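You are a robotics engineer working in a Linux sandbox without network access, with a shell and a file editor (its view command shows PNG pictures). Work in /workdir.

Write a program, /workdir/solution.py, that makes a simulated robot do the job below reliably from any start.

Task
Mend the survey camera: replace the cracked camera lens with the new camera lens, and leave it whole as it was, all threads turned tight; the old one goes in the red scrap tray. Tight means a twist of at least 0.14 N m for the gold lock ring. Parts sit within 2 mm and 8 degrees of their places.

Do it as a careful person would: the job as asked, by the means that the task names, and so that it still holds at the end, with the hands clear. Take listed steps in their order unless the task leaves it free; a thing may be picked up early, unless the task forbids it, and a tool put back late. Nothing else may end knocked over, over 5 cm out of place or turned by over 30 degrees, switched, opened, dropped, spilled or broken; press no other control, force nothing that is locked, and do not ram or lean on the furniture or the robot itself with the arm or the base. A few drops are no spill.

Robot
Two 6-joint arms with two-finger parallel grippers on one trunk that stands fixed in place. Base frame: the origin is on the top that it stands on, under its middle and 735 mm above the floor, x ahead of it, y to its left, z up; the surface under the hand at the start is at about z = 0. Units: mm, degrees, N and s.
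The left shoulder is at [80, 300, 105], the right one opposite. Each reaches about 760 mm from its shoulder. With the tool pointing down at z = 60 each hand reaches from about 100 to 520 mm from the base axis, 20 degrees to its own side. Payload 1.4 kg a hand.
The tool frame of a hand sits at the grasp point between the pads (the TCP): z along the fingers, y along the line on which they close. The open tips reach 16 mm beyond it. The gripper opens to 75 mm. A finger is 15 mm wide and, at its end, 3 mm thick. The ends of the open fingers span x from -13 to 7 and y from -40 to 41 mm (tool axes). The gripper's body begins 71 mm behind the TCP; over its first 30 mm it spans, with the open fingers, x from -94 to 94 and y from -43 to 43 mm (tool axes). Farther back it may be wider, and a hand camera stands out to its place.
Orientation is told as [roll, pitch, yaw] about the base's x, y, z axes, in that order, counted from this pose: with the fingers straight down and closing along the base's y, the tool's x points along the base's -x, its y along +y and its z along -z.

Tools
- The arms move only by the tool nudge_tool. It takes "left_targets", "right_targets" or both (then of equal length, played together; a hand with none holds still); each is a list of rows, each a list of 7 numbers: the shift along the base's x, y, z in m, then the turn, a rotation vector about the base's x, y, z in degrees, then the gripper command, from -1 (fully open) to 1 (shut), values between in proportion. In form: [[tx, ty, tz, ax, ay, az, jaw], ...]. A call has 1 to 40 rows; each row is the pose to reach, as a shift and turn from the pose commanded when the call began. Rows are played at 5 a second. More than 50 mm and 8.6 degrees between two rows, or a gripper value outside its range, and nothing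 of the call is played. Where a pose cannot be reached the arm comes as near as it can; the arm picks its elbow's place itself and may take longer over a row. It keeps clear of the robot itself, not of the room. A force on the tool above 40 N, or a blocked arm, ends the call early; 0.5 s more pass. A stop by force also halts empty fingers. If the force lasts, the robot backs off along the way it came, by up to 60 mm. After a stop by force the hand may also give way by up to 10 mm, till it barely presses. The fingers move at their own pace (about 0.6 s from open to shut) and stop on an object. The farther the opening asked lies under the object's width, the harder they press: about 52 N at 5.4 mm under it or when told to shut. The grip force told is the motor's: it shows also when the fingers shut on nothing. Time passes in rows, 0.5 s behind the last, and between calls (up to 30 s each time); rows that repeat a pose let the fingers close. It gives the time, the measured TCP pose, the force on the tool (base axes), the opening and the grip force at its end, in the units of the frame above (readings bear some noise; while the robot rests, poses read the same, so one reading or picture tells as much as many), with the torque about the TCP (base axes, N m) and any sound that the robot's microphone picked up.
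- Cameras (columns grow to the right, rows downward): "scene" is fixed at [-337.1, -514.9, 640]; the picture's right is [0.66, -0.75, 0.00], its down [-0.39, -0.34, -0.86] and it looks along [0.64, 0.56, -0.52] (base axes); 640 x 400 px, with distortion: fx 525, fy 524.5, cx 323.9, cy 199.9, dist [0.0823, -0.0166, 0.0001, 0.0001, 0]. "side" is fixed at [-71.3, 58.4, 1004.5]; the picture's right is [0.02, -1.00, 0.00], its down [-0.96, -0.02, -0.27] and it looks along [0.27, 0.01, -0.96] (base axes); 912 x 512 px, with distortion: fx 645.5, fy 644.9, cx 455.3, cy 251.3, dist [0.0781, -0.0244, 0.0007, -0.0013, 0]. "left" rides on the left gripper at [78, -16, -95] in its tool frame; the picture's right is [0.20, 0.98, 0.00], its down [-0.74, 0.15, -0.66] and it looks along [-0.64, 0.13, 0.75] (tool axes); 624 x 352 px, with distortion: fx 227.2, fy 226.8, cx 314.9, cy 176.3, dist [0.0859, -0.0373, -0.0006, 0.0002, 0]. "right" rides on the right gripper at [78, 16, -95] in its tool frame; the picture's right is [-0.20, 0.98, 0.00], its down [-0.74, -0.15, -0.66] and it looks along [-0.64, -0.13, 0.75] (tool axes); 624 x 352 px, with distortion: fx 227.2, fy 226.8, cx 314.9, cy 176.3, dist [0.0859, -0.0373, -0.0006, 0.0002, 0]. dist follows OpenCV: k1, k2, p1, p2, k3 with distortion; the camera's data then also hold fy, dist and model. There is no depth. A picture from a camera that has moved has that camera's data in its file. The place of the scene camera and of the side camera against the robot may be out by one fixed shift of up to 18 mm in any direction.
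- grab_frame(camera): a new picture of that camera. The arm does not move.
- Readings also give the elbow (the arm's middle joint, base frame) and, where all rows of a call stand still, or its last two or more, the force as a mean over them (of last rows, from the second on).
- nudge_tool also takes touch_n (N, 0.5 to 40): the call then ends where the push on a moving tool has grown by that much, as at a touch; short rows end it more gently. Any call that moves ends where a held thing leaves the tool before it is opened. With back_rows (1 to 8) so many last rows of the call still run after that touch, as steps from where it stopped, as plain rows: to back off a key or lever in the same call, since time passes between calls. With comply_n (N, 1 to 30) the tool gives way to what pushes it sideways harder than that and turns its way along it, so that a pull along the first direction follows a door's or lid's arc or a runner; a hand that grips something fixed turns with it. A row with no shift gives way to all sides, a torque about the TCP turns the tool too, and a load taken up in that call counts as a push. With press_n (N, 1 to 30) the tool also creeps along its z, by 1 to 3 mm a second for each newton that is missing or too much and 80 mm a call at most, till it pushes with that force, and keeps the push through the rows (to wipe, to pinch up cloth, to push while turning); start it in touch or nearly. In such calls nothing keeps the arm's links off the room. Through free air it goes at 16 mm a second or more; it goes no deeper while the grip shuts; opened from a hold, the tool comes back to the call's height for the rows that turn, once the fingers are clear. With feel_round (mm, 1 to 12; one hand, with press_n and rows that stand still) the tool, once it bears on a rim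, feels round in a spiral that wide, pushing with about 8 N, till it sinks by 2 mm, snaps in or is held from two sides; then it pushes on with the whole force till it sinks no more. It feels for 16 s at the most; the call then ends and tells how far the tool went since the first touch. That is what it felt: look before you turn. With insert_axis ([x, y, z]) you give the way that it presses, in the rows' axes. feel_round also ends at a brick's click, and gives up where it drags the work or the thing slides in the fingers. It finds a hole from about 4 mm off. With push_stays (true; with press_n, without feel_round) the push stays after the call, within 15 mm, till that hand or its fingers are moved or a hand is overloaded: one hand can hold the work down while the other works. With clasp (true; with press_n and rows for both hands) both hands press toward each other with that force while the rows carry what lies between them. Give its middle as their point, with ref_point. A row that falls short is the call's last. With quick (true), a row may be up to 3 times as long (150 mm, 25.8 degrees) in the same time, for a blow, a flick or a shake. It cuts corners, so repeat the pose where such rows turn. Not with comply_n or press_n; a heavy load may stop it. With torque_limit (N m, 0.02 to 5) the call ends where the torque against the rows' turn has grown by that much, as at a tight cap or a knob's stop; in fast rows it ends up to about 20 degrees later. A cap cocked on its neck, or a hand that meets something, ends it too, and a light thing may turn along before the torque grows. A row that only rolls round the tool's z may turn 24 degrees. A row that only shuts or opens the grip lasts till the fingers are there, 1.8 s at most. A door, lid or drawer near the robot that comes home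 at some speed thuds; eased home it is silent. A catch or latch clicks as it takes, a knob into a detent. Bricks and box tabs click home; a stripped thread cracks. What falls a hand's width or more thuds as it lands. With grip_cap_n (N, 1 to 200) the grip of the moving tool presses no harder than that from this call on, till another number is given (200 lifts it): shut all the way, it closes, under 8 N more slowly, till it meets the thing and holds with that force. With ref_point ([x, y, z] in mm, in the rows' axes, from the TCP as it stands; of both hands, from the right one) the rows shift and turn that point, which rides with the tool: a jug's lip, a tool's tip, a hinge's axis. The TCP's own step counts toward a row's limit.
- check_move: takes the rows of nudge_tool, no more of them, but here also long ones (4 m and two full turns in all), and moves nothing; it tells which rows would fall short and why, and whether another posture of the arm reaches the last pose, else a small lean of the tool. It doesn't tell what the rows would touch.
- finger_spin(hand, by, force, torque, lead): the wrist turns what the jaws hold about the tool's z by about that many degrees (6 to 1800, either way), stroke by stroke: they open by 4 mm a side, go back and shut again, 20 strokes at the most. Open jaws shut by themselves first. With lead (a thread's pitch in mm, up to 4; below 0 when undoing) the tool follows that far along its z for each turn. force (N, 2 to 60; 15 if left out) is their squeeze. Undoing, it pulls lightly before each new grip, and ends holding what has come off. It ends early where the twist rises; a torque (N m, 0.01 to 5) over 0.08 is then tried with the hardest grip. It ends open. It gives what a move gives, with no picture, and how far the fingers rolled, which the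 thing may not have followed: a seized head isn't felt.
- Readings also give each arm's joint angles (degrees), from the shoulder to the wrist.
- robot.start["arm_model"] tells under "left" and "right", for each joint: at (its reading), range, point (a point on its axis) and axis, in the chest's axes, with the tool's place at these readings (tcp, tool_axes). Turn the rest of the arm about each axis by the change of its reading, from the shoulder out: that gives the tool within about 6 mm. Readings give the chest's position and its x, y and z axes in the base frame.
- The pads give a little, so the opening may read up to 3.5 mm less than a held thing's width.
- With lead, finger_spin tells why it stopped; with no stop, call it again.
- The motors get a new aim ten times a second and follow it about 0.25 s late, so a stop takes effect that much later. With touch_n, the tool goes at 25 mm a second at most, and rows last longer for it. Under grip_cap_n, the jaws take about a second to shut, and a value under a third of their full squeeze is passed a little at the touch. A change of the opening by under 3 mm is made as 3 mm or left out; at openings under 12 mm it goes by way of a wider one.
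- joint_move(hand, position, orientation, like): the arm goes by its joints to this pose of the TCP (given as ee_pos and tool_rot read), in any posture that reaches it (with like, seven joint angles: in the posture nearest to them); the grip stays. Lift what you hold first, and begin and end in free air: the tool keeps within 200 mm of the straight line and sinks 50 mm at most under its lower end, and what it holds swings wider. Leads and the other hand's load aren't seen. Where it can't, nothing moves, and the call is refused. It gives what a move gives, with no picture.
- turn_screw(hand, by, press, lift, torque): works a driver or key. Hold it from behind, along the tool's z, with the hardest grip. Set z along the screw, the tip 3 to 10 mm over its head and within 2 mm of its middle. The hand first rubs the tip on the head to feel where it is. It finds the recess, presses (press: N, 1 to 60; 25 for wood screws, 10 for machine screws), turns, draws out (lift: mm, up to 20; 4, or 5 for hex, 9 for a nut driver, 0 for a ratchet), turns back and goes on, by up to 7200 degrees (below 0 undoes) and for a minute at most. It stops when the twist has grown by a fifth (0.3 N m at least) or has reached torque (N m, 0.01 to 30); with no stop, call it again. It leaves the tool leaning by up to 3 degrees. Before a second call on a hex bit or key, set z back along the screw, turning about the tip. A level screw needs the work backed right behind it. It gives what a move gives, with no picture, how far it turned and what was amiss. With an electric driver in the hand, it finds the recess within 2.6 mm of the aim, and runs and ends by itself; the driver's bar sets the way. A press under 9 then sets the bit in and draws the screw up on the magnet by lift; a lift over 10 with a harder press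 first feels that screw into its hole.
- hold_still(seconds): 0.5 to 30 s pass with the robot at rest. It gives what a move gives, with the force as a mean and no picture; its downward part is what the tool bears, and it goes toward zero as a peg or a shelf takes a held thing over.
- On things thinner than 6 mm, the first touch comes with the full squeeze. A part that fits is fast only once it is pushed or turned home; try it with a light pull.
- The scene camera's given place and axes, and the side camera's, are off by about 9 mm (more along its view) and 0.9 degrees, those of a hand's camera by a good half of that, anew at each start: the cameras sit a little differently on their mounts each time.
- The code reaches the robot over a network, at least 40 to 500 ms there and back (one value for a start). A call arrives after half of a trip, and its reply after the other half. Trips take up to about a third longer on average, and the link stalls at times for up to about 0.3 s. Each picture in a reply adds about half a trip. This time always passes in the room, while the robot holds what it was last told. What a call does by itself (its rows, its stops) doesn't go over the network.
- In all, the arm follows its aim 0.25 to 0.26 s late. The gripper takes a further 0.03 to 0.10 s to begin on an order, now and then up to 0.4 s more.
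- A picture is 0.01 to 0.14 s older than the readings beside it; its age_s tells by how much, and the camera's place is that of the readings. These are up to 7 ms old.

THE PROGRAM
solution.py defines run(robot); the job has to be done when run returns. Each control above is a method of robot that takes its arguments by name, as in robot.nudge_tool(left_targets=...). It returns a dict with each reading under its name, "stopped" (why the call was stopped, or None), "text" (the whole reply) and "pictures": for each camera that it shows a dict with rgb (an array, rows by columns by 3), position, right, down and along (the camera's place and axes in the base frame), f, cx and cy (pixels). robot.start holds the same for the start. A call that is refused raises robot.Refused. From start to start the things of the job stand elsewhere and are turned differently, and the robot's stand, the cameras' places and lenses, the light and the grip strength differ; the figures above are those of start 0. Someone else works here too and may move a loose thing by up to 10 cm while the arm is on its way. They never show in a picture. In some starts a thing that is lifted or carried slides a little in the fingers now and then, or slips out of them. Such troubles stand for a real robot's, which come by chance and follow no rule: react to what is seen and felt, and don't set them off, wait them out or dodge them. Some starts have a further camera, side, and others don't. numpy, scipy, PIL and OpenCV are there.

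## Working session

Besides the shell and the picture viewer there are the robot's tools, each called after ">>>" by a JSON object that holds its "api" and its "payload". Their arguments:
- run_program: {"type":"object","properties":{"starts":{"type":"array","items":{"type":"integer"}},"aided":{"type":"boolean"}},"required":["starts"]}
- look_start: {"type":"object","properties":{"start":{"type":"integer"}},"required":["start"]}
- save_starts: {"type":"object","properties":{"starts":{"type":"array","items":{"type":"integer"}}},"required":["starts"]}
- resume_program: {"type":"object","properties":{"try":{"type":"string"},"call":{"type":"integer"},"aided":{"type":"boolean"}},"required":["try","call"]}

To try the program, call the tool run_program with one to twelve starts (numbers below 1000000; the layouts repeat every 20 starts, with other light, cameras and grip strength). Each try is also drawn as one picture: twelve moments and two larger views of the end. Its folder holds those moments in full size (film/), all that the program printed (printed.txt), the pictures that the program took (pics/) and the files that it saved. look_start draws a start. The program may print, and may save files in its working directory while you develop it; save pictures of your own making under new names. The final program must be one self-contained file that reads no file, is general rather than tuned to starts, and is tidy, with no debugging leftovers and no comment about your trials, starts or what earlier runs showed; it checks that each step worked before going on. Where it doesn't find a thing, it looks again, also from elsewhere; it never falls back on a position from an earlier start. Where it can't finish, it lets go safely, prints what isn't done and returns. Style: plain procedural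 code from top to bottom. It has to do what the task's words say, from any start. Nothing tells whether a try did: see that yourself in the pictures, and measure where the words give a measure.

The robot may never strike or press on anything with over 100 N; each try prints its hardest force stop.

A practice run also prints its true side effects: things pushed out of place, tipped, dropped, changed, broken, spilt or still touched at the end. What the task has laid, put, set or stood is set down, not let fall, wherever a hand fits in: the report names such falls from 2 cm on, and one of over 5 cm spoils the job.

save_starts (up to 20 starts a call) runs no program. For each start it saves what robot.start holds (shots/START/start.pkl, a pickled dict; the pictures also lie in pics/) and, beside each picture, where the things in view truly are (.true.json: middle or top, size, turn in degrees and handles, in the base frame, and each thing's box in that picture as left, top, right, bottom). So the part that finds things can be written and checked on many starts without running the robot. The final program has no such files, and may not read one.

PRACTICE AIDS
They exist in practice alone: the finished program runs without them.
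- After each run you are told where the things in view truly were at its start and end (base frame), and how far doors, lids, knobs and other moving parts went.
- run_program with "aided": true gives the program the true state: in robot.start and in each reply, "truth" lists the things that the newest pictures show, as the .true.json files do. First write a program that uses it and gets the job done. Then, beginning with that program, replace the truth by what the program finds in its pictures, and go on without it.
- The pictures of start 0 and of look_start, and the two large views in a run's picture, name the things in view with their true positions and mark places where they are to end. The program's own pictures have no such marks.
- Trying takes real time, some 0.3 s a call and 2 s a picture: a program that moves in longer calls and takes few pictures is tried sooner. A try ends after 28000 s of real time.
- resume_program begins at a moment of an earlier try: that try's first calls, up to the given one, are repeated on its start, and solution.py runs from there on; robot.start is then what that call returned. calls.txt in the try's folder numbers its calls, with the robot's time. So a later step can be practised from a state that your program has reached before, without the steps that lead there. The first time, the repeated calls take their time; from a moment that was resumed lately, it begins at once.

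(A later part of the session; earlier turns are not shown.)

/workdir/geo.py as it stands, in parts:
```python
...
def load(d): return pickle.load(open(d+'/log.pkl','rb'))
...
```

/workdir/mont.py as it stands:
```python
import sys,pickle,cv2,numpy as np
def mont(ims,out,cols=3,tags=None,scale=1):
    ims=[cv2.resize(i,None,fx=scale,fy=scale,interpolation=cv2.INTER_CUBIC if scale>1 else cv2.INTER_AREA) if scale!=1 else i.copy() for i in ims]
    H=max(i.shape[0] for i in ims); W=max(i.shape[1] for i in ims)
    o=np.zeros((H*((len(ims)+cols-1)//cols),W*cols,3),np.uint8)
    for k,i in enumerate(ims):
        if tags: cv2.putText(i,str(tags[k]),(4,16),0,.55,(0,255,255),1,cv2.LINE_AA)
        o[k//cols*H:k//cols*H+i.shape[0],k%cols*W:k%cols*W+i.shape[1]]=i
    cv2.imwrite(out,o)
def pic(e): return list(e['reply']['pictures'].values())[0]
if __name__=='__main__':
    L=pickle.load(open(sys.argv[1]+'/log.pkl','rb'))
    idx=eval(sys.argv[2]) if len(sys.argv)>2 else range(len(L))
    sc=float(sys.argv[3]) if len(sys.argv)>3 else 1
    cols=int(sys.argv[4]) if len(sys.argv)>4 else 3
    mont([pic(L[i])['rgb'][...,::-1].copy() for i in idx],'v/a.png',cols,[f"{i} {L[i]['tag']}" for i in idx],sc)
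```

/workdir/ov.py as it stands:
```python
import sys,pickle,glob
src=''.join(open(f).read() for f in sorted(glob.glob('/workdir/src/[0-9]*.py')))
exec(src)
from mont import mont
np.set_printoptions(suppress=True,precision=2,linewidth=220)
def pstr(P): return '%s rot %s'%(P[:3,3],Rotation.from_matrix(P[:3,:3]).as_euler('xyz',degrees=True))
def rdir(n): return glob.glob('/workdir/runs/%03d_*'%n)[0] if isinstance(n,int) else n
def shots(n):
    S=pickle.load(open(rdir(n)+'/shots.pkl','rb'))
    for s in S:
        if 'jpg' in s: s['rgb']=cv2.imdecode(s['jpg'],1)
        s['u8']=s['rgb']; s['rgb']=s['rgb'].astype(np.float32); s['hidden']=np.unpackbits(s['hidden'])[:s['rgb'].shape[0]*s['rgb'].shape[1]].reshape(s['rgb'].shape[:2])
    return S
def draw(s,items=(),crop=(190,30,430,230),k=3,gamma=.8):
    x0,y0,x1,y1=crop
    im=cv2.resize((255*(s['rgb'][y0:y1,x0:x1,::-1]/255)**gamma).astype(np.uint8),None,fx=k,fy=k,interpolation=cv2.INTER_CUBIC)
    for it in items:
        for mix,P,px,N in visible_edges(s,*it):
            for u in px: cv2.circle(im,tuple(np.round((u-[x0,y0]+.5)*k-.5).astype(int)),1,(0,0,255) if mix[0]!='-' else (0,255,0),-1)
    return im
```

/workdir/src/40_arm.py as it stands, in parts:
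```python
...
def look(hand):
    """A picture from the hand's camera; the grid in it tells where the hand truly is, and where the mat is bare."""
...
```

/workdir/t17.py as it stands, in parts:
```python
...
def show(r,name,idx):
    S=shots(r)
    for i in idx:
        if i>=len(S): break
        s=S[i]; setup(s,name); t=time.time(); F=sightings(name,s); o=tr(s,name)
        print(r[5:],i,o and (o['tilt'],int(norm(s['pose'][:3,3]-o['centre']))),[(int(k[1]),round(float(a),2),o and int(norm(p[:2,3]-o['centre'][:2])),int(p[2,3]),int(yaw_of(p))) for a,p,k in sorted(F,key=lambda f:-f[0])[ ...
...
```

View /workdir/runs/029_start36/film.png

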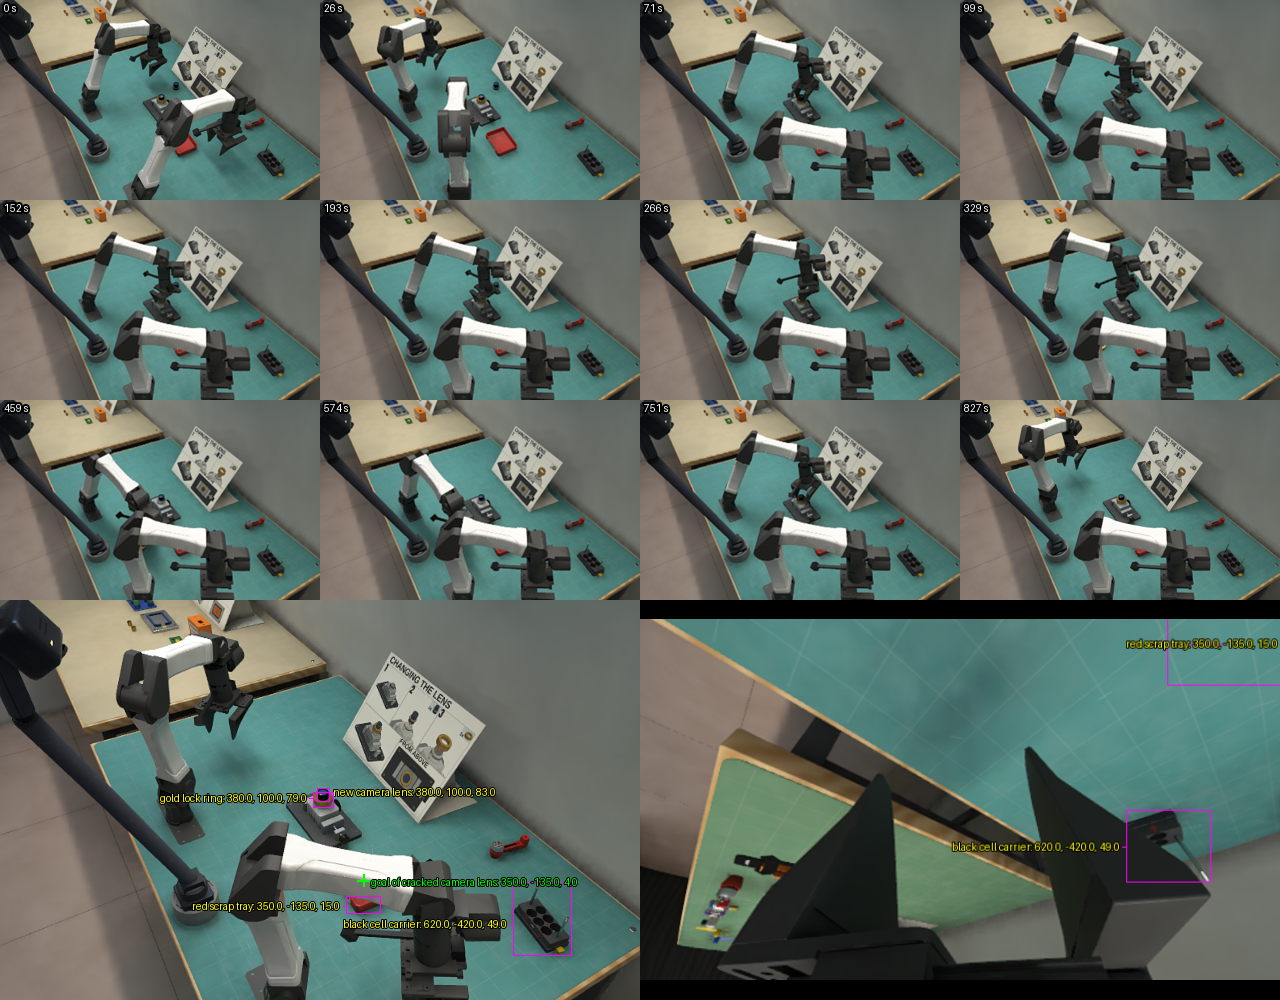

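>>> {"api": "run_program", "payload": {"starts": [41,42,44,45,46,47,50,52,53,54,57,58], "aided": true}}

```text
start 41: the program ran to its end; ended at 598 s after 375 calls; force stops 0; side effects: none; picture: runs/030_start41/film.png
truly, at the start (base frame, mm): new camera lens middle [236.0, 198.0, 20.0], turned -1.0 degrees; gold lock ring middle [280.0, 50.0, 79.0], turned -90.0 degrees; cracked camera lens middle [280.0, 50.0, 83.0], turned -90.0 degrees; optic scrap top [250.0, -185.0, 4.0], turned -94.0 degrees; leaflet middle [490.0, 147.0, 133.0], turned -87.0 degrees; red scrap tray middle [250.0, -185.0, 15.0], turned -94.0 degrees; red motor arm middle [620.0, -270.0, 25.0], turned 170.0 degrees; black cell carrier middle [520.0, -470.0, 49.0], turned -100.0 degrees
truly, at the end (base frame, mm): new camera lens middle [280.0, 50.0, 83.0], turned -91.0 degrees; gold lock ring middle [280.0, 50.0, 79.0], turned 140.0 degrees; cracked camera lens middle [256.0, -206.0, 24.0], turned -118.0 degrees; optic scrap top [250.0, -185.0, 4.0], turned -94.0 degrees; red scrap tray middle [250.0, -185.0, 15.0], turned -94.0 degrees; black cell carrier middle [520.0, -470.0, 49.0], turned -100.0 degrees; leaflet middle [490.0, 147.0, 133.0], turned -87.0 degrees; red motor arm middle [620.0, -270.0, 25.0], turned 170.0 degrees
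Done: the new lens is locked in, and the cracked one lies in the tray.
cpu 14 thread 13 setbacks []

start 42: the program ran to its end; ended at 717 s after 446 calls; force stops 0; side effects: none; picture: runs/030_start42/film.png
truly, at the start (base frame, mm): new camera lens middle [360.0, 117.0, 20.0], turned -19.0 degrees; gold lock ring middle [380.0, 0.0, 79.0], turned -90.0 degrees; cracked camera lens middle [380.0, 0.0, 83.0], turned -90.0 degrees; optic scrap top [350.0, -235.0, 4.0], turned -94.0 degrees; red scrap tray middle [350.0, -235.0, 15.0], turned -94.0 degrees; red motor arm middle [720.0, -320.0, 25.0], turned 170.0 degrees; black cell carrier middle [620.0, -520.0, 49.0], turned -100.0 degrees; leaflet middle [614.0, 3.0, 133.0], turned -96.0 degrees
truly, at the end (base frame, mm): new camera lens middle [380.0, 0.0, 83.0], turned -92.0 degrees; gold lock ring middle [380.0, 0.0, 79.0], turned 141.0 degrees; cracked camera lens middle [358.0, -236.0, 24.0], turned -119.0 degrees; optic scrap top [350.0, -235.0, 4.0], turned -94.0 degrees; red scrap tray middle [350.0, -235.0, 15.0], turned -94.0 degrees; black cell carrier middle [620.0, -520.0, 49.0], turned -100.0 degrees
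Done: the new lens is locked in, and the cracked one lies in the tray.
cpu 31 thread 16 setbacks ['stopped in row 2 (left hand): the hel', 'stopped in row 2 (left hand): the hel']

start 44: the program ran to its end; ended at 643 s after 376 calls; force stops 0; side effects: none; picture: runs/030_start44/film.png
truly, at the start (base frame, mm): new camera lens middle [238.0, 47.0, 20.0], turned 61.0 degrees; gold lock ring middle [330.0, 0.0, 79.0], turned -90.0 degrees; cracked camera lens middle [330.0, 0.0, 83.0], turned -90.0 degrees; optic scrap top [300.0, -235.0, 4.0], turned -94.0 degrees; red scrap tray middle [300.0, -235.0, 15.0], turned -94.0 degrees; red motor arm middle [670.0, -320.0, 25.0], turned 170.0 degrees; black cell carrier middle [570.0, -520.0, 49.0], turned -100.0 degrees; leaflet middle [588.0, -41.0, 133.0], turned -106.0 degrees
truly, at the end (base frame, mm): new camera lens middle [330.0, 0.0, 83.0], turned -89.0 degrees; gold lock ring middle [330.0, 0.0, 79.0], turned 139.0 degrees; cracked camera lens middle [307.0, -236.0, 24.0], turned -120.0 degrees; optic scrap top [300.0, -235.0, 4.0], turned -94.0 degrees; red scrap tray middle [300.0, -235.0, 15.0], turned -94.0 degrees; black cell carrier middle [570.0, -520.0, 49.0], turned -100.0 degrees; red motor arm middle [670.0, -320.0, 25.0], turned 170.0 degrees
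Done: the new lens is locked in, and the cracked one lies in the tray.
cpu 15 thread 12 setbacks []

start 45: the program ran to its end; ended at 705 s after 367 calls; force stops 0; side effects: none; picture: runs/030_start45/film.png
truly, at the start (base frame, mm): new camera lens middle [219.0, 158.0, 20.0], turned -130.0 degrees; gold lock ring middle [230.0, 0.0, 79.0], turned -90.0 degrees; cracked camera lens middle [230.0, 0.0, 83.0], turned -90.0 degrees; optic scrap top [200.0, -235.0, 4.0], turned -94.0 degrees; red motor arm middle [570.0, -320.0, 25.0], turned 170.0 degrees; red scrap tray middle [200.0, -235.0, 15.0], turned -94.0 degrees; black cell carrier middle [470.0, -520.0, 49.0], turned -100.0 degrees; leaflet middle [452.0, 8.0, 133.0], turned -94.0 degrees
truly, at the end (base frame, mm): new camera lens middle [230.0, 0.0, 83.0], turned -91.0 degrees; gold lock ring middle [230.0, 0.0, 79.0], turned 131.0 degrees; cracked camera lens middle [208.0, -213.0, 24.0], turned -161.0 degrees; optic scrap top [200.0, -235.0, 4.0], turned -94.0 degrees; red scrap tray middle [200.0, -235.0, 15.0], turned -94.0 degrees; black cell carrier middle [470.0, -520.0, 49.0], turned -100.0 degrees; red motor arm middle [570.0, -320.0, 25.0], turned 170.0 degrees
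Done: the new lens is locked in, and the cracked one lies in the tray.
cpu 15 thread 13 setbacks []

start 46: the program ran to its end; ended at 645 s after 360 calls; force stops 0; side effects: none; picture: runs/030_start46/film.png
truly, at the start (base frame, mm): new camera lens middle [316.0, 100.0, 20.0], turned 109.0 degrees; gold lock ring middle [280.0, -50.0, 79.0], turned -90.0 degrees; cracked camera lens middle [280.0, -50.0, 83.0], turned -90.0 degrees; optic scrap top [250.0, -285.0, 4.0], turned -94.0 degrees; red scrap tray middle [250.0, -285.0, 15.0], turned -94.0 degrees; red motor arm middle [620.0, -370.0, 25.0], turned 170.0 degrees; leaflet middle [555.0, 64.0, 133.0], turned -84.0 degrees; black cell carrier middle [520.0, -570.0, 49.0], turned -100.0 degrees
truly, at the end (base frame, mm): new camera lens middle [280.0, -50.0, 83.0], turned -89.0 degrees; gold lock ring middle [280.0, -50.0, 79.0], turned 113.0 degrees; cracked camera lens middle [255.0, -284.0, 24.0], turned -128.0 degrees; optic scrap top [250.0, -285.0, 4.0], turned -94.0 degrees; red scrap tray middle [250.0, -285.0, 15.0], turned -94.0 degrees; black cell carrier middle [520.0, -570.0, 49.0], turned -100.0 degrees; red motor arm middle [620.0, -370.0, 25.0], turned 170.0 degrees
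Done: the new lens is locked in, and the cracked one lies in the tray.
cpu 15 thread 4 setbacks []

start 47: the program ran to its end; ended at 624 s after 362 calls; force stops 0; side effects: none; picture: runs/030_start47/film.png
truly, at the start (base frame, mm): new camera lens middle [205.0, 228.0, 20.0], turned -74.0 degrees; gold lock ring middle [230.0, 100.0, 79.0], turned -90.0 degrees; cracked camera lens middle [230.0, 100.0, 83.0], turned -90.0 degrees; optic scrap top [200.0, -135.0, 4.0], turned -94.0 degrees; black cell carrier middle [470.0, -420.0, 49.0], turned -100.0 degrees; red motor arm middle [570.0, -220.0, 25.0], turned 170.0 degrees; leaflet middle [478.0, 120.0, 133.0], turned -76.0 degrees; red scrap tray middle [200.0, -135.0, 15.0], turned -94.0 degrees
truly, at the end (base frame, mm): new camera lens middle [230.0, 100.0, 83.0], turned -91.0 degrees; gold lock ring middle [230.0, 100.0, 79.0], turned 140.0 degrees; cracked camera lens middle [200.0, -134.0, 24.0], turned -111.0 degrees; optic scrap top [200.0, -135.0, 4.0], turned -94.0 degrees; black cell carrier middle [470.0, -420.0, 49.0], turned -100.0 degrees; red scrap tray middle [200.0, -135.0, 15.0], turned -94.0 degrees; leaflet middle [478.0, 120.0, 133.0], turned -76.0 degrees; red motor arm middle [570.0, -220.0, 25.0], turned 170.0 degrees
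Done: the new lens is locked in, and the cracked one lies in the tray.
cpu 16 thread 16 setbacks []

start 50: the program ran to its end; ended at 646 s after 379 calls; force stops 0; side effects: none; picture: runs/030_start50/film.png
truly, at the start (base frame, mm): new camera lens middle [148.0, 182.0, 20.0], turned 124.0 degrees; gold lock ring middle [230.0, 0.0, 79.0], turned -90.0 degrees; cracked camera lens middle [230.0, 0.0, 83.0], turned -90.0 degrees; optic scrap top [200.0, -235.0, 4.0], turned -94.0 degrees; red motor arm middle [570.0, -320.0, 25.0], turned 170.0 degrees; red scrap tray middle [200.0, -235.0, 15.0], turned -94.0 degrees; black cell carrier middle [470.0, -520.0, 49.0], turned -100.0 degrees; leaflet middle [543.0, 70.0, 133.0], turned -92.0 degrees
truly, at the end (base frame, mm): new camera lens middle [230.0, 0.0, 83.0], turned -90.0 degrees; gold lock ring middle [230.0, 0.0, 79.0], turned 137.0 degrees; cracked camera lens middle [210.0, -213.0, 24.0], turned -159.0 degrees; optic scrap top [200.0, -235.0, 4.0], turned -94.0 degrees; red scrap tray middle [200.0, -235.0, 15.0], turned -94.0 degrees; black cell carrier middle [470.0, -520.0, 49.0], turned -100.0 degrees; red motor arm middle [570.0, -320.0, 25.0], turned 170.0 degrees
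Done: the new lens is locked in, and the cracked one lies in the tray.
cpu 15 thread 17 setbacks ["the new lens is turned another way')"]

start 52: the program ran to its end; ended at 1336 s after 669 calls; force stops 0; side effects: none; picture: runs/030_start52/film.png
truly, at the start (base frame, mm): new camera lens middle [248.0, 207.0, 20.0], turned -59.0 degrees; gold lock ring middle [330.0, 150.0, 79.0], turned -90.0 degrees; cracked camera lens middle [330.0, 150.0, 83.0], turned -90.0 degrees; optic scrap top [300.0, -85.0, 4.0], turned -94.0 degrees; leaflet middle [584.0, 254.0, 133.0], turned -79.0 degrees; black cell carrier middle [570.0, -370.0, 49.0], turned -100.0 degrees; red scrap tray middle [300.0, -85.0, 15.0], turned -94.0 degrees; red motor arm middle [670.0, -170.0, 25.0], turned 170.0 degrees
truly, at the end (base frame, mm): new camera lens middle [208.0, 487.0, 20.0], turned -151.0 degrees; gold lock ring middle [143.0, -36.0, 7.0], turned 99.0 degrees; cracked camera lens middle [293.0, -60.0, 24.0], turned -110.0 degrees; optic scrap top [300.0, -85.0, 4.0], turned -94.0 degrees; black cell carrier middle [570.0, -370.0, 49.0], turned -100.0 degrees; red scrap tray middle [300.0, -85.0, 15.0], turned -94.0 degrees; leaflet middle [584.0, 254.0, 133.0], turned -79.0 degrees
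Stopped: the new lens was not found. Not done: fitting the new lens; screwing the lock ring tight.
cpu 301 thread 1305 setbacks ['stopped in row 5 (left hand): the hel', 'stopped in row 5 (left hand): the hel', "the new lens was not found')"]

start 53: the program ran to its end; ended at 728 s after 378 calls; force stops 0; side effects: none; picture: runs/030_start53/film.png
truly, at the start (base frame, mm): new camera lens middle [298.0, 215.0, 20.0], turned 166.0 degrees; gold lock ring middle [380.0, 0.0, 79.0], turned -90.0 degrees; cracked camera lens middle [380.0, 0.0, 83.0], turned -90.0 degrees; optic scrap top [350.0, -235.0, 4.0], turned -94.0 degrees; red scrap tray middle [350.0, -235.0, 15.0], turned -94.0 degrees; red motor arm middle [720.0, -320.0, 25.0], turned 170.0 degrees; black cell carrier middle [620.0, -520.0, 49.0], turned -100.0 degrees; leaflet middle [613.0, 12.0, 133.0], turned -80.0 degrees
truly, at the end (base frame, mm): new camera lens middle [380.0, 0.0, 83.0], turned -90.0 degrees; gold lock ring middle [380.0, 0.0, 79.0], turned 31.0 degrees; cracked camera lens middle [337.0, -255.0, 24.0], turned -119.0 degrees; optic scrap top [350.0, -235.0, 4.0], turned -94.0 degrees; red scrap tray middle [350.0, -235.0, 15.0], turned -94.0 degrees; black cell carrier middle [620.0, -520.0, 49.0], turned -100.0 degrees
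Done: the new lens is locked in, and the cracked one lies in the tray.
cpu 15 thread 14 setbacks []

start 54: the program ran to its end; ended at 784 s after 391 calls; force stops 0; side effects: none; picture: runs/030_start54/film.png
truly, at the start (base frame, mm): new camera lens middle [214.0, -100.0, 20.0], turned 2.0 degrees; gold lock ring middle [330.0, -50.0, 79.0], turned -90.0 degrees; cracked camera lens middle [330.0, -50.0, 83.0], turned -90.0 degrees; optic scrap top [300.0, -285.0, 4.0], turned -94.0 degrees; red scrap tray middle [300.0, -285.0, 15.0], turned -94.0 degrees; leaflet middle [594.0, -81.0, 133.0], turned -97.0 degrees; red motor arm middle [670.0, -370.0, 25.0], turned 170.0 degrees; black cell carrier middle [570.0, -570.0, 49.0], turned -100.0 degrees
truly, at the end (base frame, mm): new camera lens middle [330.0, -50.0, 83.0], turned -89.0 degrees; gold lock ring middle [330.0, -50.0, 79.0], turned 144.0 degrees; cracked camera lens middle [285.0, -284.0, 22.0], turned -114.0 degrees; optic scrap top [300.0, -285.0, 4.0], turned -94.0 degrees; red scrap tray middle [300.0, -285.0, 15.0], turned -94.0 degrees; black cell carrier middle [570.0, -570.0, 49.0], turned -100.0 degrees; red motor arm middle [670.0, -370.0, 25.0], turned 170.0 degrees
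Done: the new lens is locked in, and the cracked one lies in the tray.
cpu 30 thread 14 setbacks ['stopped in row 10 (right hand): the h']

start 57: the program ran to its end; ended at 703 s after 462 calls; force stops 0; side effects: none; picture: runs/030_start57/film.png
truly, at the start (base frame, mm): new camera lens middle [183.0, 118.0, 20.0], turned 108.0 degrees; gold lock ring middle [230.0, 0.0, 79.0], turned -90.0 degrees; cracked camera lens middle [230.0, 0.0, 83.0], turned -90.0 degrees; optic scrap top [200.0, -235.0, 4.0], turned -94.0 degrees; red motor arm middle [570.0, -320.0, 25.0], turned 170.0 degrees; red scrap tray middle [200.0, -235.0, 15.0], turned -94.0 degrees; black cell carrier middle [470.0, -520.0, 49.0], turned -100.0 degrees; leaflet middle [513.0, -27.0, 133.0], turned -87.0 degrees
truly, at the end (base frame, mm): new camera lens middle [230.0, 0.0, 83.0], turned -89.0 degrees; gold lock ring middle [230.0, 0.0, 79.0], turned 97.0 degrees; cracked camera lens middle [210.0, -213.0, 24.0], turned -179.0 degrees; optic scrap top [200.0, -235.0, 4.0], turned -94.0 degrees; red scrap tray middle [200.0, -235.0, 15.0], turned -94.0 degrees; black cell carrier middle [470.0, -520.0, 49.0], turned -100.0 degrees; red motor arm middle [570.0, -320.0, 25.0], turned 170.0 degrees
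Done: the new lens is locked in, and the cracked one lies in the tray.
cpu 21 thread -18 setbacks ['the new lens does not go down to its ', 'the new lens does not go down to its ', 'the new lens does not go down to its ', "the new lens is not where it was') sh"]

start 58: the program ran to its end; ended at 785 s after 413 calls; force stops 0; side effects: none; picture: runs/030_start58/film.png
truly, at the start (base frame, mm): new camera lens middle [315.0, 183.0, 20.0], turned -171.0 degrees; gold lock ring middle [280.0, 0.0, 79.0], turned -90.0 degrees; cracked camera lens middle [280.0, 0.0, 83.0], turned -90.0 degrees; optic scrap top [250.0, -235.0, 4.0], turned -94.0 degrees; red scrap tray middle [250.0, -235.0, 15.0], turned -94.0 degrees; red motor arm middle [620.0, -320.0, 25.0], turned 170.0 degrees; black cell carrier middle [520.0, -520.0, 49.0], turned -100.0 degrees; leaflet middle [587.0, -36.0, 133.0], turned -83.0 degrees
truly, at the end (base frame, mm): new camera lens middle [280.0, 0.0, 83.0], turned -92.0 degrees; gold lock ring middle [280.0, 0.0, 79.0], turned 77.0 degrees; cracked camera lens middle [239.0, -236.0, 24.0], turned -119.0 degrees; optic scrap top [250.0, -235.0, 4.0], turned -94.0 degrees; red scrap tray middle [250.0, -235.0, 15.0], turned -94.0 degrees; black cell carrier middle [520.0, -520.0, 49.0], turned -100.0 degrees; red motor arm middle [620.0, -320.0, 25.0], turned 170.0 degrees
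Done: the new lens is locked in, and the cracked one lies in the tray.
cpu 31 thread -42 setbacks ["the new lens is not where it was') sh"]
```

```bash
cd /workdir; f=runs/030_start52/log.txt; grep -n -E "EXC|!!|take |put |bring|find|recover|note_best|tipp" $f | cut -c1-190 | sed -n 12,50p
```

```text
166: 135   put <[140. -40.   0.] y-40.0 t0.0>
194: 152 bring old lens tray_places
195: 152   find old lens
196: 152   tipping_grip old lens -> None
197: 152   find tray
199: 154   take old lens (left, 8, 330)
220: 169   find tray
222: 170   put <[290.8 -64.4   4. ] y160.0 t0.0>
226: 172     note_best tray ((1.11, <[298.3 -87.7   0. ] y86.1 t0.0>, (tray, 0))) -> True
247: 183 bring new lens <lambda> (180.09)
248: 183   find new lens
249: 183   tipping_grip new lens -> None
251: 185   take new lens (left, 8, 350)
276: 202   put <[328.3 147.   63.4] y-179.9 t0.0>
277: 203     !! nudge_tool stopped in row 5 (left hand): the held thing left the tool; the commanded pose is now the measured one
279: 203     EXC put Setback('stopped in row 5 (left hand): the held thing left the tool; the commanded pose is now the measured one')
280: 203   recover
282: 204   find new lens
287: 207     note_best new lens () -> False
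298: 215     note_best new lens () -> False
305: 220     note_best new lens () -> False
312: 225     note_best new lens () -> False
319: 230     note_best new lens () -> False
324: 233     note_best new lens () -> False
329: 236     note_best new lens () -> False
334: 239     note_best new lens () -> False
339: 242     note_best new lens () -> False
348: 250     note_best new lens () -> False
355: 256     note_best new lens () -> False
360: 259     note_best new lens () -> False
365: 262     note_best new lens () -> False
372: 267     note_best new lens () -> False
377: 271     note_best new lens () -> False
381: 274       !! check_move right hand would fall short: row 8, 9 (row 8: the arm would meet the other arm; short by 39.0 mm and 4.0 degrees; no clear posture reaches the last pose from her
385: 279     note_best new lens () -> False
390: 282     note_best new lens () -> False
401: 290     note_best new lens ((1.78, <[234.9 133.5   0. ] y-156.9 t0.0>, (lens, 103))) -> True
402: 290   tipping_grip new lens -> None
403: 290   tipping_spot new lens -> (([300. 440.   0.]), [100 110 310])
```

```bash
cd /workdir; f=runs/030_start57/log.txt; n=$(grep -n "bring new lens" $f | head -1 | cut -d: -f1); tail -n +$n $f | grep -v "\.move" | cut -c1-200 | head -75
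```

```text
 190 bring new lens <lambda> (179.87)
 190   find new lens
 190   tipping_grip new lens -> None
 190   plan_carry new lens ([229.97   1.8   63.35]) (179.87) -> ((left, 0, 240), <[230.    1.8  63.4] y179.9 t0.0>, True)
 190   park right
 193   take new lens (left, 0, 240)
 196     look 28 left sure <[184.3 118.4 141.5] y-118.6 t0.9> jump (0.73, 0.34) F [ 0.9 -0.6  0.2] gap 50.2 gold[321, 218, 7] y172 t0 crack[210, -213, 24] y-179 t0 new[183, 118, 20] y108 t0
 196     refit new lens shot 12 0 -> <[182.8 119.7   0. ] y18.6 t0.0> share 0.86
 196     mark_yaw shot <[182.8 119.7   0. ] y18.6 t0.0> -> (18.64, 66.46)
 198     look 29 left sure <[181.8 122.1  72.9] y-120.0 t0.6> jump (1.06, 0.10) F [ 0.5 -0.6  1. ] gap 50.2 gold[321, 218, 7] y172 t0 crack[210, -213, 24] y-179 t0 new[183, 118, 20] y108 t0
 198     refit new lens shot 5 0 -> <[182.8 119.7   0. ] y18.6 t0.0> share 0.81
 198     mark_yaw shot <[182.8 119.7   0. ] y18.6 t0.0> -> (377.82, 77.91)
 202     look 30 left sure <[183.  119.5  38.1] y-120.2 t0.2> jump (0.10, 0.14) F [-1.  -0.2  1.1] gap 50.2 gold[321, 218, 7] y172 t0 crack[210, -213, 24] y-179 t0 new[183, 118, 20] y108 t0
 202     refit new lens shot 3 0 -> <[182.7 119.7   0. ] y18.6 t0.0> share 0.90
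 202     mark_yaw shot <[182.7 119.7   0. ] y18.6 t0.0> -> (377.00, 80.22)
 204     look 31 left sure <[182.8 119.5  37.3] y-120.2 t0.1> jump (0.15, 0.04) F [-0.6  3.2  0. ] gap 28.8 gold[321, 218, 7] y172 t0 crack[210, -213, 24] y-179 t0 new[183, 118, 20] y108 t0
 206     slide left <[182.8 119.5  59.3] y-120.2 t0.1> 12 16 -> True
 207     look 32 left sure <[182.7 118.9  60.3] y-120.3 t0.3> jump (0.68, 0.21) F [ 0.5  0.2 -2.4] gap 28.8 gold[321, 218, 7] y172 t0 crack[210, -213, 24] y-179 t0 new[183, 117, 43] y108 t0
 207     grip change [-0.1  0.  -1.  -0.  -0.2 -0. ] 0.91
 207   plan_carry new lens ([229.97   1.8   63.35]) (179.87) -> ((left, 0, 240), <[230.    1.8  63.4] y179.9 t0.0>, True)
 208   put <[230.    1.8  63.4] y179.9 t0.0>
 211     look 33 left sure <[228.3   4.  141.1] y41.4 t0.2> jump (2.72, 0.33) F [-1.9  3.3 -1.7] gap 28.8 gold[321, 218, 7] y172 t0 crack[210, -213, 24] y-179 t0 new[228, 2, 123] y-90 t0
 211     grip change [-0.1 -0.   0.1  0.  -0.1 -0. ] 0.66
 211     aim <[230.    1.8  63.4] y179.9 t0.0> shot -> <[229.8   1.8  63.4] y179.9 t0.0>
 214     look 34 left sure <[230.8   1.8 121.8] y42.8 t0.6> jump (0.32, 0.12) F [-1.9  2.   0. ] gap 28.8 gold[321, 218, 7] y172 t0 crack[210, -213, 24] y-179 t0 new[231, 0, 104] y-88 t1
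 214     grip change [ 6.  -1.  -4.9 -0.   4.2  0. ] 0.75
 214     aim <[229.8   1.8  63.4] y179.9 t0.0> shot -> <[229.9   1.4  63.4] y179.9 t0.0>
 214     lower <[229.9   1.4  63.4] y179.9 t0.0> 14.65
 218       slide left <[232.5   5.  106.6] y42.3 t3.8> 2.50 9 -> False
 218      -> 18.40
 218     EXC put Setback('the new lens does not go down to its place')
 218   recover
 222     slide left <[231.9   6.4 134.3] y42.3 t3.9> 7 20 -> True
 222   plan_carry new lens ([229.9    1.35  63.35]) (179.87) -> ((left, 0, 240), <[229.9   1.4  63.4] y179.9 t0.0>, True)
 223   put <[229.9   1.4  63.4] y179.9 t0.0>
 225     look 35 left sure <[232.3   5.9 141.9] y42.4 t3.7> jump (0.63, 0.28) F [-2.1  1.7 -1.7] gap 28.8 gold[321, 218, 7] y172 t0 crack[210, -213, 24] y-179 t0 new[233, 5, 124] y-89 t4
 225     grip change [ 0.1  0.1 -0.   0.   0.1  0. ] 0.54
 225     aim <[229.9   1.4  63.4] y179.9 t0.0> shot -> <[229.8   1.8  63.4] y179.9 t0.0>
 230     look 36 left sure <[232.2   5.6 115.4] y42.4 t4.1> jump (0.29, 0.09) F [ 2.9 -3.1  2.7] gap 28.8 gold[321, 218, 7] y172 t0 crack[210, -213, 24] y-179 t0 new[233, 5, 97] y-89 t4
 230     grip change [ 4.3 -1.4 -3.9  0.   2.8  0. ] 0.49
 230     aim <[229.8   1.8  63.4] y179.9 t0.0> shot -> <[229.7   1.8  63.4] y179.9 t0.0>
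 230     lower <[229.7   1.8  63.4] y179.9 t0.0> 14.65
 233       slide left <[234.1   8.8 103.4] y42.3 t6.8> 2.50 9 -> False
 233      -> 21.44
 233     EXC put Setback('the new lens does not go down to its place')
 233   recover
 238     slide left <[232.6   7.1 134.1] y42.3 t5.8> 7 20 -> True
 238   plan_carry new lens ([229.71   1.81  63.35]) (179.87) -> ((left, 0, 240), <[229.7   1.8  63.4] y179.9 t0.0>, True)
 239   put <[229.7   1.8  63.4] y179.9 t0.0>
 241     look 37 left sure <[230.7   8.6 141.4] y41.9 t6.4> jump (0.44, 0.06) F [-1.2  2.  -2.7] gap 28.8 gold[321, 218, 7] y172 t0 crack[210, -213, 24] y-179 t0 new[233, 8, 123] y-89 t6
 241     grip change [-2.3  0.9  2.1 -0.  -1.5 -0. ] 0.41
 241     aim <[229.7   1.8  63.4] y179.9 t0.0> shot -> <[229.7   1.9  63.4] y179.9 t0.0>
 246     look 38 left sure <[232.1   9.3 116. ] y42.1 t6.6> jump (1.12, 0.27) F [-1.   0.9  6.5] gap 28.8 gold[321, 218, 7] y172 t0 crack[210, -213, 24] y-179 t0 new[234, 9, 98] y-89 t7
 246     grip change [-0.7  0.5  0.7 -0.  -0.4 -0. ] 0.30
 246     aim <[229.7   1.9  63.4] y179.9 t0.0> shot -> <[229.7   1.8  63.4] y179.9 t0.0>
 246     lower <[229.7   1.8  63.4] y179.9 t0.0> 14.65
 248       slide left <[234.1   8.8 103.4] y42.3 t6.8> 2.50 9 -> False
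 248      -> 21.94
 248     EXC put Setback('the new lens does not go down to its place')
 248   recover
 253     slide left <[232.8   9.5 134.7] y42.2 t6.4> 7 20 -> True
 253   plan_carry new lens ([100. -40.   0.], [ 340. -240.    0.], [100.  60.   0.], [320. 360.   0.], [ 320. -360.    0.]) array36 -> ((left, 0, 240), <[320. 360.   0.] y150.0 t0.0>, True)
 254   put <[320. 360.   0.] y150.0 t0.0>
 256     look 39 left sure <[323.5 366.2 142.4] y13.4 t5.8> jump (1.03, 0.42) F [3.4 0.5 1.2] gap 28.8 gold[321, 218, 7] y172 t0 crack[210, -213, 24] y-179 t0 new[325, 365, 124] y-118 t6
 256     grip change [ 0.3  0.2 -0.2  0.   0.8  0. ] 0.26
 256     aim <[320. 360.   0.] y150.0 t0.0> shot -> <[320. 360.   0.] y150.0 t0.0>
 258     look 40 left sure <[328.5 363.7  66.5] y12.7 t7.1> jump (1.18, 0.24) F [0.4 0.4 0.2] gap 28.8 gold[321, 218, 7] y172 t0 crack[210, -213, 24] y-179 t0 new[331, 362, 49] y-119 t7
 258     grip change [ 0.5  0.5 -0.4  0.   0.4  0. ] 0.30
 258     aim <[320. 360.   0.] y150.0 t0.0> shot -> <[320. 360.   0.] y150.0 t0.0>
 262     lower <[320. 360.   0.] y150.0 t0.0> 0
 265       slide left <[327.3 363.9  32.4] y12.4 t6.8> 2.50 9 -> True
 265       slide left <[327.3 363.9  32.4] y12.4 t6.8> 5 9 -> True
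 267       slide left <[327.3 363.9  23.4] y12.4 t6.8> 2.50 5 -> False
 267      -> 0.57
 270     look 41 left sure <[335.2 364.2  41.9] y12.1 t8.2> jump (1.27, 0.47) F [ 0.1  0.7 -2. ] gap 49.8 gold[321, 218, 7] y172 t0 crack[210, -213, 24] y-179 t0 new[333, 367, 20] y-118 t0
```

```bash
cd /workdir; cat t17.py; cat > s1.py <<'EOF'
import glob,re,sys,numpy as np
rows=[]
for f in sorted(glob.glob('runs/0[123]*_start*/log.txt')):
    if int(f[5:8])<18 or 22<=int(f[5:8])<=28: continue
    L=open(f).read().split('\n'); look=None; name=None; prev=None
    for l in L:
        m=re.search(r' take (ring|old lens|new lens)',l)
        if m: name={'ring':'gold','old lens':'crack','new lens':'new'}[m.group(1)]; prev=None
        if ' look ' in l and 'jump' in l: look=l
        if 'grip change' in l:
            v=np.array(re.search(r'\[(.*)\]',l).group(1).split(),float); sh=float(l.split()[-1])
            t=np.array(re.search(r'<\[(.*?)\]',look).group(1).split(),float)
            m=re.search(name+r'\[(.*?)\] y(\S+) t(\S+)',look)
            rel=None
            if m: c=np.array(m.group(1).split(','),float); rel=np.linalg.norm(c-t)
            rows.append((np.linalg.norm(v[:3]),sh))
            if np.linalg.norm(v[:3])>2.2 or abs(v[4])>2 or (prev and rel and abs(rel-prev)>2.5): print(f[5:17],look.split()[2],name,v[[0,1,2,4]],sh,'dist',prev and round(prev,1),'->',rel and round(rel,1),m and m.group(3))
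            prev=rel
rows=np.array(rows); print(len(rows),np.percentile(rows[:,0],[50,90,99]),np.percentile(rows[:,1],[1,10,50]))
EOF
python3 s1.py
```

```text
from ov import *
import time
def setup(s,name):
    state.clear(); state.update(things={k:v for k,v in s['things'].items() if k!=name},tilts={},lost={name:np.eye(4)},held=None)
def tr(s,name):
    for o in s['truth'] or []:
        if o['name'].startswith({'ring':'gold','old lens':'crack','new lens':'new'}[name]): return o
def show(r,name,idx):
    S=shots(r)
    for i in idx:
        if i>=len(S): break
        s=S[i]; setup(s,name); t=time.time(); F=sightings(name,s); o=tr(s,name)
        print(r[5:],i,o and (o['tilt'],int(norm(s['pose'][:3,3]-o['centre']))),[(int(k[1]),round(float(a),2),o and int(norm(p[:2,3]-o['centre'][:2])),int(p[2,3]),int(yaw_of(p))) for a,p,k in sorted(F,key=lambda f:-f[0])[:4]],'%.1fs'%(time.time()-t))
if __name__=='__main__':
    show('runs/019_start20','new lens',range(30,46))
    show('runs/019_start21','old lens',range(26,40))
    show('runs/018_start15','ring',range(18,26))
018_start15/ 52 gold [-0.3  0.2  4.4  0.3] 0.78 dist 11.6 -> 15.2 180
018_start15/ 58 gold [ 0.5 -0.1  2.3 -3.4] 0.75 dist 14.7 -> 17.8 177
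018_start15/ 86 gold [ 1.2 -0.2  9.6 -1.9] 0.74 dist 11.8 -> 22.3 178
018_start16/ 44 new [ 0.7  0.  15.1  0.6] 0.8 dist 18.4 -> 34.3 1
018_start6/l 18 gold [ 2.2  0.2 -0.3 -0.9] 0.92 dist 12.5 -> 12.5 1
018_start8/l 17 gold [ 2.4  0.1 -1.4 -0.1] 0.82 dist None -> 13.2 0
019_start21/ 24 crack [3.1 0.2 1.5 0.8] 0.18 dist None -> 36.2 1
019_start21/ 25 crack [-1.6  1.3  1.  -1.3] 0.16 dist 36.2 -> 36.1 1
019_start30/ 34 new [-0.1  0.1  5.2 -0.8] 0.63 dist 17.9 -> 24.2 2
020_start20/ 15 new [-0.9 -0.5  2.2  1.3] 0.57 dist None -> 19.9 1
020_start21/ 11 new [ 0.1  0.  11.1  0.5] 0.76 dist None -> 29.4 0
021_start15/ 25 crack [-1.3 -0.5  4.4  1.5] 0.67 dist 19.4 -> 20.4 4
021_start15/ 34 new [-0.3 -0.1  0.5 -2.4] 0.96 dist 18.1 -> 18.6 3
021_start21/ 45 gold [ 0.5  0.2  5.4 -1.9] 0.86 dist 11.1 -> 16.1 2
029_start28/ 26 crack [ 3.7 -0.  -0.1  1.5] 0.49 dist None -> 22.1 0
030_start41/ 41 gold [ 0.6 -0.   4.2 -0.8] 0.84 dist 11.6 -> 15.9 1
030_start44/ 27 crack [-0.7  0.   0.2 -2.9] 0.69 dist 21.8 -> 21.7 2
030_start45/ 18 gold [ 0.2 -0.1  6.4 -4.8] 0.85 dist 10.6 -> 16.8 4
030_start45/ 25 crack [ 0.5  0.1  1.4 -2.2] 0.82 dist 19.7 -> 20.6 2
030_start45/ 41 gold [ 0.4  0.4  2.6 -1.1] 0.69 dist 11.4 -> 13.7 1
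030_start46/ 32 new [ 1.8  0.  -1.4  0.2] 0.91 dist None -> 17.1 0
030_start47/ 18 gold [ 0.3  0.   9.7 -0.5] 0.96 dist 11.8 -> 20.0 1
030_start52/ 19 gold [ 0.5 -0.   3.  -0.6] 0.99 dist 11.6 -> 15.4 0
030_start52/ 83 new [-1.  -1.   5.1 -3. ] 0.58 dist None -> 14.6 172
030_start54/ 31 crack [-1.8 -0.3  2.3  1.3] 0.86 dist None -> 7.7 102
030_start57/ 34 new [ 6.  -1.  -4.9  4.2] 0.75 dist 18.2 -> 17.9 1
030_start57/ 36 new [ 4.3 -1.4 -3.9  2.8] 0.49 dist 17.9 -> 18.4 4
030_start57/ 37 new [-2.3  0.9  2.1 -1.5] 0.41 dist 18.4 -> 18.6 6
613 [0.37416574 1.48794613 5.90622177] [0.3912 0.612  0.79  ]
```

```bash
cd /workdir; cat ov.py; python3 - <<'EOF'
import pickle
S=pickle.load(open('runs/030_start57/shots.pkl','rb'))
print([o for o in S[34]['truth'] if o['name'].startswith('new')]); print(S[34]['held'].keys())
EOF
nproc; f=runs/030_start52/log.txt; sed -n '276,$p' $f | grep -E "look|note_best|take|put|EXC|tipp" | sed -E 's/jump.*gap//; s/gold\[[^c]*//; s/crack\[[^n]*//' | cut -c1-150 | awk 'NR<8 || NR>38' | head -50
```

```text
import sys,pickle,glob
src=''.join(open(f).read() for f in sorted(glob.glob('/workdir/src/[0-9]*.py')))
exec(src)
from mont import mont
np.set_printoptions(suppress=True,precision=2,linewidth=220)
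def pstr(P): return '%s rot %s'%(P[:3,3],Rotation.from_matrix(P[:3,:3]).as_euler('xyz',degrees=True))
def rdir(n): return glob.glob('/workdir/runs/%03d_*'%n)[0] if isinstance(n,int) else n
def shots(n):
    S=pickle.load(open(rdir(n)+'/shots.pkl','rb'))
    for s in S:
        if 'jpg' in s: s['rgb']=cv2.imdecode(s['jpg'],1)
        s['u8']=s['rgb']; s['rgb']=s['rgb'].astype(np.float32); s['hidden']=np.unpackbits(s['hidden'])[:s['rgb'].shape[0]*s['rgb'].shape[1]].reshape(s['rgb'].shape[:2])
    return S
def draw(s,items=(),crop=(190,30,430,230),k=3,gamma=.8):
    x0,y0,x1,y1=crop
    im=cv2.resize((255*(s['rgb'][y0:y1,x0:x1,::-1]/255)**gamma).astype(np.uint8),None,fx=k,fy=k,interpolation=cv2.INTER_CUBIC)
    for it in items:
        for mix,P,px,N in visible_edges(s,*it):
            for u in px: cv2.circle(im,tuple(np.round((u-[x0,y0]+.5)*k-.5).astype(int)),1,(0,0,255) if mix[0]!='-' else (0,255,0),-1)
    return im
[{'name': 'new camera lens', 'centre': [231.0, 0.0, 104.0], 'size': [39.0, 39.0, 39.0], 'yaw': -88.0, 'tilt': 1, 'foot_top_z': [84.0, 124.0]}]
dict_keys(['name', 'hand', 'choice', 'from', 'grip', 'tries'])
2
 202   put <[328.3 147.   63.4] y-179.9 t0.0>
 203     EXC put Setback('stopped in row 5 (left hand): the held thing left the tool; the commanded pose is now the measured one')
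 207       look 33 left sure <[233.7 209.9 140.2] y-18.7 t11.7>  50.5 new[233, 134, 19] y-62 t103
 207     note_best new lens () -> False
 210       look 34 left sure <[215.8 178.8 140.2] y-40.3 t12.0>  50.5 new[233, 134, 19] y-62 t103
 215       look 35 right sure <[356.8  78.  144.3] y59.1 t23.4>  75.0 new[233, 134, 19] y-62 t103
 215     note_best new lens () -> False
 285       look 52 right sure <[143.2 -37.1 139.5] y138.0 t24.5>  75.0 new[233, 134, 19] y-62 t103
 290       look 53 left sure <[208.5 154.4 138.5] y-39.7 t11.0>  50.5 new[233, 134, 19] y-62 t103
 290     note_best new lens ((1.78, <[234.9 133.5   0. ] y-156.9 t0.0>, (lens, 103))) -> True
 290   tipping_grip new lens -> None
 290   tipping_spot new lens -> (([300. 440.   0.]), [100 110 310])
 292   take new lens (left, 16, 20)
 294     look 54 left sure <[235.3 130.5 140.2] y19.6 t16.2>  57.6 new[233, 134, 19] y-62 t103
 296     look 55 left sure <[231.9 133.8  63.1] y24.3 t16.0>  57.6 new[233, 134, 19] y-62 t103
 304     look 56 left sure <[232.  132.7  26.5] y24.3 t16.1>  57.6 new[233, 134, 19] y-62 t103
 308     look 57 left sure <[233.3 131.5  26.4] y24.4 t16.0>  36.7 new[233, 134, 18] y-62 t101
 311     look 58 left sure <[233.  131.6  48.2] y24.5 t15.8>  36.7 new[233, 134, 40] y-62 t101
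 311   tipping_spot new lens -> (([300. 440.   0.]), [100 110 310])
 312   put <[300. 440.   0.] y-50.0 t0.0>
 315     look 59 left sure <[300.9 434.4 141.1] y129.0 t16.4>  36.7 new[304, 437, 133] y42 t101
 317     look 60 left sure <[299.8 436.7  65.4] y130.2 t17.8>  36.7 new[302, 439, 57] y44 t103
 329     look 61 left sure <[303.2 437.1  45.5] y129.8 t17.9>  56.6 new[304, 438, 18] y43 t101
 331   tipping_grip new lens -> (left, -35, 310)
 331   take new lens (left, -35, 310)
 334     look 62 left sure <[302.8 432.  139.4] y-48.7 t33.7>  56.6 new[304, 438, 18] y43 t101
 336     look 63 left sure <[303.9 438.   66.4] y-50.5 t36.0>  56.6 new[304, 438, 18] y43 t101
 343     look 64 left sure <[302.8 435.1  28.2] y-49.4 t35.3>  56.6 new[304, 438, 18] y43 t101
 345     look 65 left sure <[303.3 435.8  27.8] y-49.3 t35.3>  36.7 new[304, 439, 18] y43 t101
 349     look 66 left sure <[303.4 435.9  48.9] y-49.3 t35.4>  36.7 new[304, 439, 39] y43 t101
 349   put_tipped
 351     look 67 left sure <[296.8 439.3  58. ] y-48.5 t14.2>  36.7 new[300, 439, 48] y39 t80
 353     look 68 left sure <[295.4 440.3  56. ] y-49.6 t7.7>  36.7 new[301, 438, 48] y33 t59
 355     look 69 left sure <[297.2 444.5  54. ] y-49.8 t28.8>  36.7 new[305, 440, 49] y28 t38
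 373       look 70 left sure <[274.6 417.6 139.4] y40.0 t11.0>  56.6 new[299, 449, 20] y23 t0
 376       look 71 left sure <[270.  460.1 140.6] y-19.2 t12.2>  56.6 new[299, 449, 20] y23 t0
 376     note_best new lens ((1.95, <[297.5 446.7   0. ] y-66.3 t0.0>, (lens, 0)), (1.94, <[297.6 446.4   0. ] y-66.5 t0.0>, (lens, 0))) -> True
 376   tipping_grip new lens -> None
 378   take new lens (left, 8, 60)
 380     look 72 left sure <[296.  443.5 140.5] y59.1 t8.0>  49.8 new[299, 449, 20] y23 t0
 382     look 73 left sure <[295.9 445.3  74.3] y59.9 t7.7>  49.8 new[299, 449, 20] y23 t0
 385     look 74 left sure <[296.3 445.2  39.5] y60.2 t8.0>  49.8 new[299, 449, 20] y23 t0
 390     look 75 left sure <[296.4 445.3  39.5] y60.2 t8.2>  28.7 new[299, 449, 20] y23 t0
 394     look 76 left sure <[295.9 445.   61.4] y60.1 t7.9>  28.7 new[298, 449, 41] y23 t0
 395   put <[328.3 147.   63.4] y-179.9 t0.0>
 396     EXC put Setback('stopped in row 5 (left hand): the held thing left the tool; the commanded pose is now the measured one')
 400       look 77 left sure <[277.5 421.1 139.2] y40.5 t11.8>  50.5 new[348, 528, 20] y-78 t180
 403       look 78 left sure <[288.3 548.7 140.3] y-20.2 t24.4>  50.5 new[348, 528, 20] y-78 t180
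 403     note_best new lens ((1.81, <[346.5 524.9   0. ] y-0.0 t0.0>, (lens, 180)), (1.79, <[345.2 525.4   0. ] y-0.0 t0.0>, (lens, 180))) -> True
 403   tipping_grip new lens -> None
```

```bash
cd /workdir; f=runs/030_start52/log.txt; n=$(grep -n "look 78" $f | cut -d: -f1); tail -n +$n $f | grep -E "look|note_best|take|put|EXC|tipp|lower" | sed -E 's/jump.*gap//; s/gold\[[^c]*//; s/crack\[[^n]*//' | cut -c1-130 | grep -v "note_best.*False" | head -42; cat > t31.py <<'EOF'
from t17 import *
r='runs/030_start52'
show(r,'new lens',[33,34,52,53])
EOF
python3 t31.py
```

```text
 403       look 78 left sure <[288.3 548.7 140.3] y-20.2 t24.4>  50.5 new[348, 528, 20] y-78 t180
 403     note_best new lens ((1.81, <[346.5 524.9   0. ] y-0.0 t0.0>, (lens, 180)), (1.79, <[345.2 525.4   0. ] y-0.0 t0.0>, (lens
 403   tipping_grip new lens -> None
 403   tipping_spot new lens -> (([180. 480.   0.]), [  0 110 120 130 140 340 350])
 405   take new lens (left, 0, 40)
 407     look 79 left sure <[349.3 524.4 139.7] y38.8 t8.7>  57.6 new[348, 528, 20] y-78 t180
 409     look 80 left sure <[343.7 523.5  66. ] y40.1 t0.6>  57.6 new[348, 528, 20] y-78 t180
 417     look 81 left sure <[346.1 524.7  29. ] y39.8 t0.2>  57.6 new[348, 528, 20] y-78 t180
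 419     look 82 left sure <[346.1 524.8  28.6] y39.7 t0.2>  37.6 new[348, 528, 20] y-78 t180
 423     look 83 left sure <[346.4 525.   49.2] y39.7 t0.2>  37.2 new[348, 528, 35] y-78 t172
 423   tipping_spot new lens -> (([200. 480.   0.]), [110 120 130 330 340 350])
 424   put <[200. 480.   0.] y-10.0 t0.0>
 426     look 84 left sure <[203.2 482.6 144.4] y29.9 t2.2>  37.2 new[205, 486, 130] y-88 t172
 428     look 85 left sure <[197.4 478.6  70.5] y29.7 t4.4>  37.2 new[198, 481, 56] y-88 t171
 430     lower <[200. 480.   0.] y-10.0 t0.0> 0
 436     look 86 left sure <[200.6 482.   54.4] y29.5 t3.8>  57.4 new[196, 485, 20] y-88 t180
 438   tipping_grip new lens -> (left, -35, 130)
 438   take new lens (left, -35, 130)
 441     look 87 left sure <[186.  487.6 138.1] y128.5 t33.1>  57.4 new[196, 485, 20] y-88 t180
 443     look 88 left sure <[194.5 483.   70.3] y130.8 t36.2>  57.4 new[196, 485, 20] y-88 t180
 453     look 89 left sure <[193.2 485.1  32.6] y130.1 t35.2>  57.4 new[196, 485, 20] y-88 t180
 457     look 90 left sure <[192.  485.   30.6] y130.1 t35.5>  37.2 new[196, 485, 20] y-88 t180
 461     look 91 left sure <[191.  486.3  53.6] y130.0 t35.2>  37.2 new[195, 487, 43] y-88 t180
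 461   put_tipped
 463     look 92 left sure <[193.9 480.6  61.2] y129.5 t17.3>  37.2 new[195, 484, 50] y-90 t162
 465     look 93 left sure <[195.7 478.1  58.9] y130.1 t2.8>  37.2 new[195, 484, 48] y-95 t142
 467     look 94 left sure <[196.8 478.4  54.1] y130.5 t22.2>  37.2 new[193, 487, 46] y-106 t122
 471     lower <[180.8 499.2  14.2] y130.1 t77.0> 0
 482   tipping_grip new lens -> (left, -35, 130)
 482   take new lens (left, -35, 130)
 484     look 95 left sure <[191.2 486.6 140.2] y129.9 t33.4>  57.4 new[202, 496, 18] y-130 t101
 486     look 96 left sure <[201.8 492.6  67.4] y135.9 t36.4>  57.4 new[202, 496, 18] y-130 t101
 496     look 97 left sure <[199.2 492.6  27.5] y136.8 t35.0>  57.4 new[202, 496, 18] y-130 t101
 500     look 98 left sure <[200.3 494.4  27.5] y137.2 t35.3>  36.7 new[202, 497, 18] y-130 t101
 504     look 99 left sure <[199.9 493.7  48.5] y137.2 t35.3>  36.7 new[202, 497, 39] y-130 t101
 504   put_tipped
 506     look 100 left sure <[203.9 488.6  56.7] y136.3 t14.7>  36.7 new[203, 494, 48] y-136 t80
 508     look 101 left sure <[204.7 487.1  55. ] y136.7 t7.2>  36.7 new[202, 494, 48] y-141 t59
 510     look 102 left sure <[210.4 489.   53.9] y136.6 t27.8>  36.7 new[206, 498, 50] y-145 t38
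 514     lower <[188.  504.5  16.9] y136.9 t83.0> 0
 578       look 103 left sure <[355.8 321.1 139.5] y1.0 t10.7>  56.6 new[208, 487, 20] y-151 t0
 581       look 104 left sure <[224.9 180.5 141.1] y-40.1 t12.7>  56.6 new[208, 487, 20] y-151 t0
030_start52 33 (103, 247) [] 8.1s
030_start52 34 (103, 252) [(58, 0.2, 144, 12, 126)] 14.6s
030_start52 52 (103, 301) [(103, 1.01, 1, 0, -156)] 3.4s
030_start52 53 (103, 246) [] 7.5s
```

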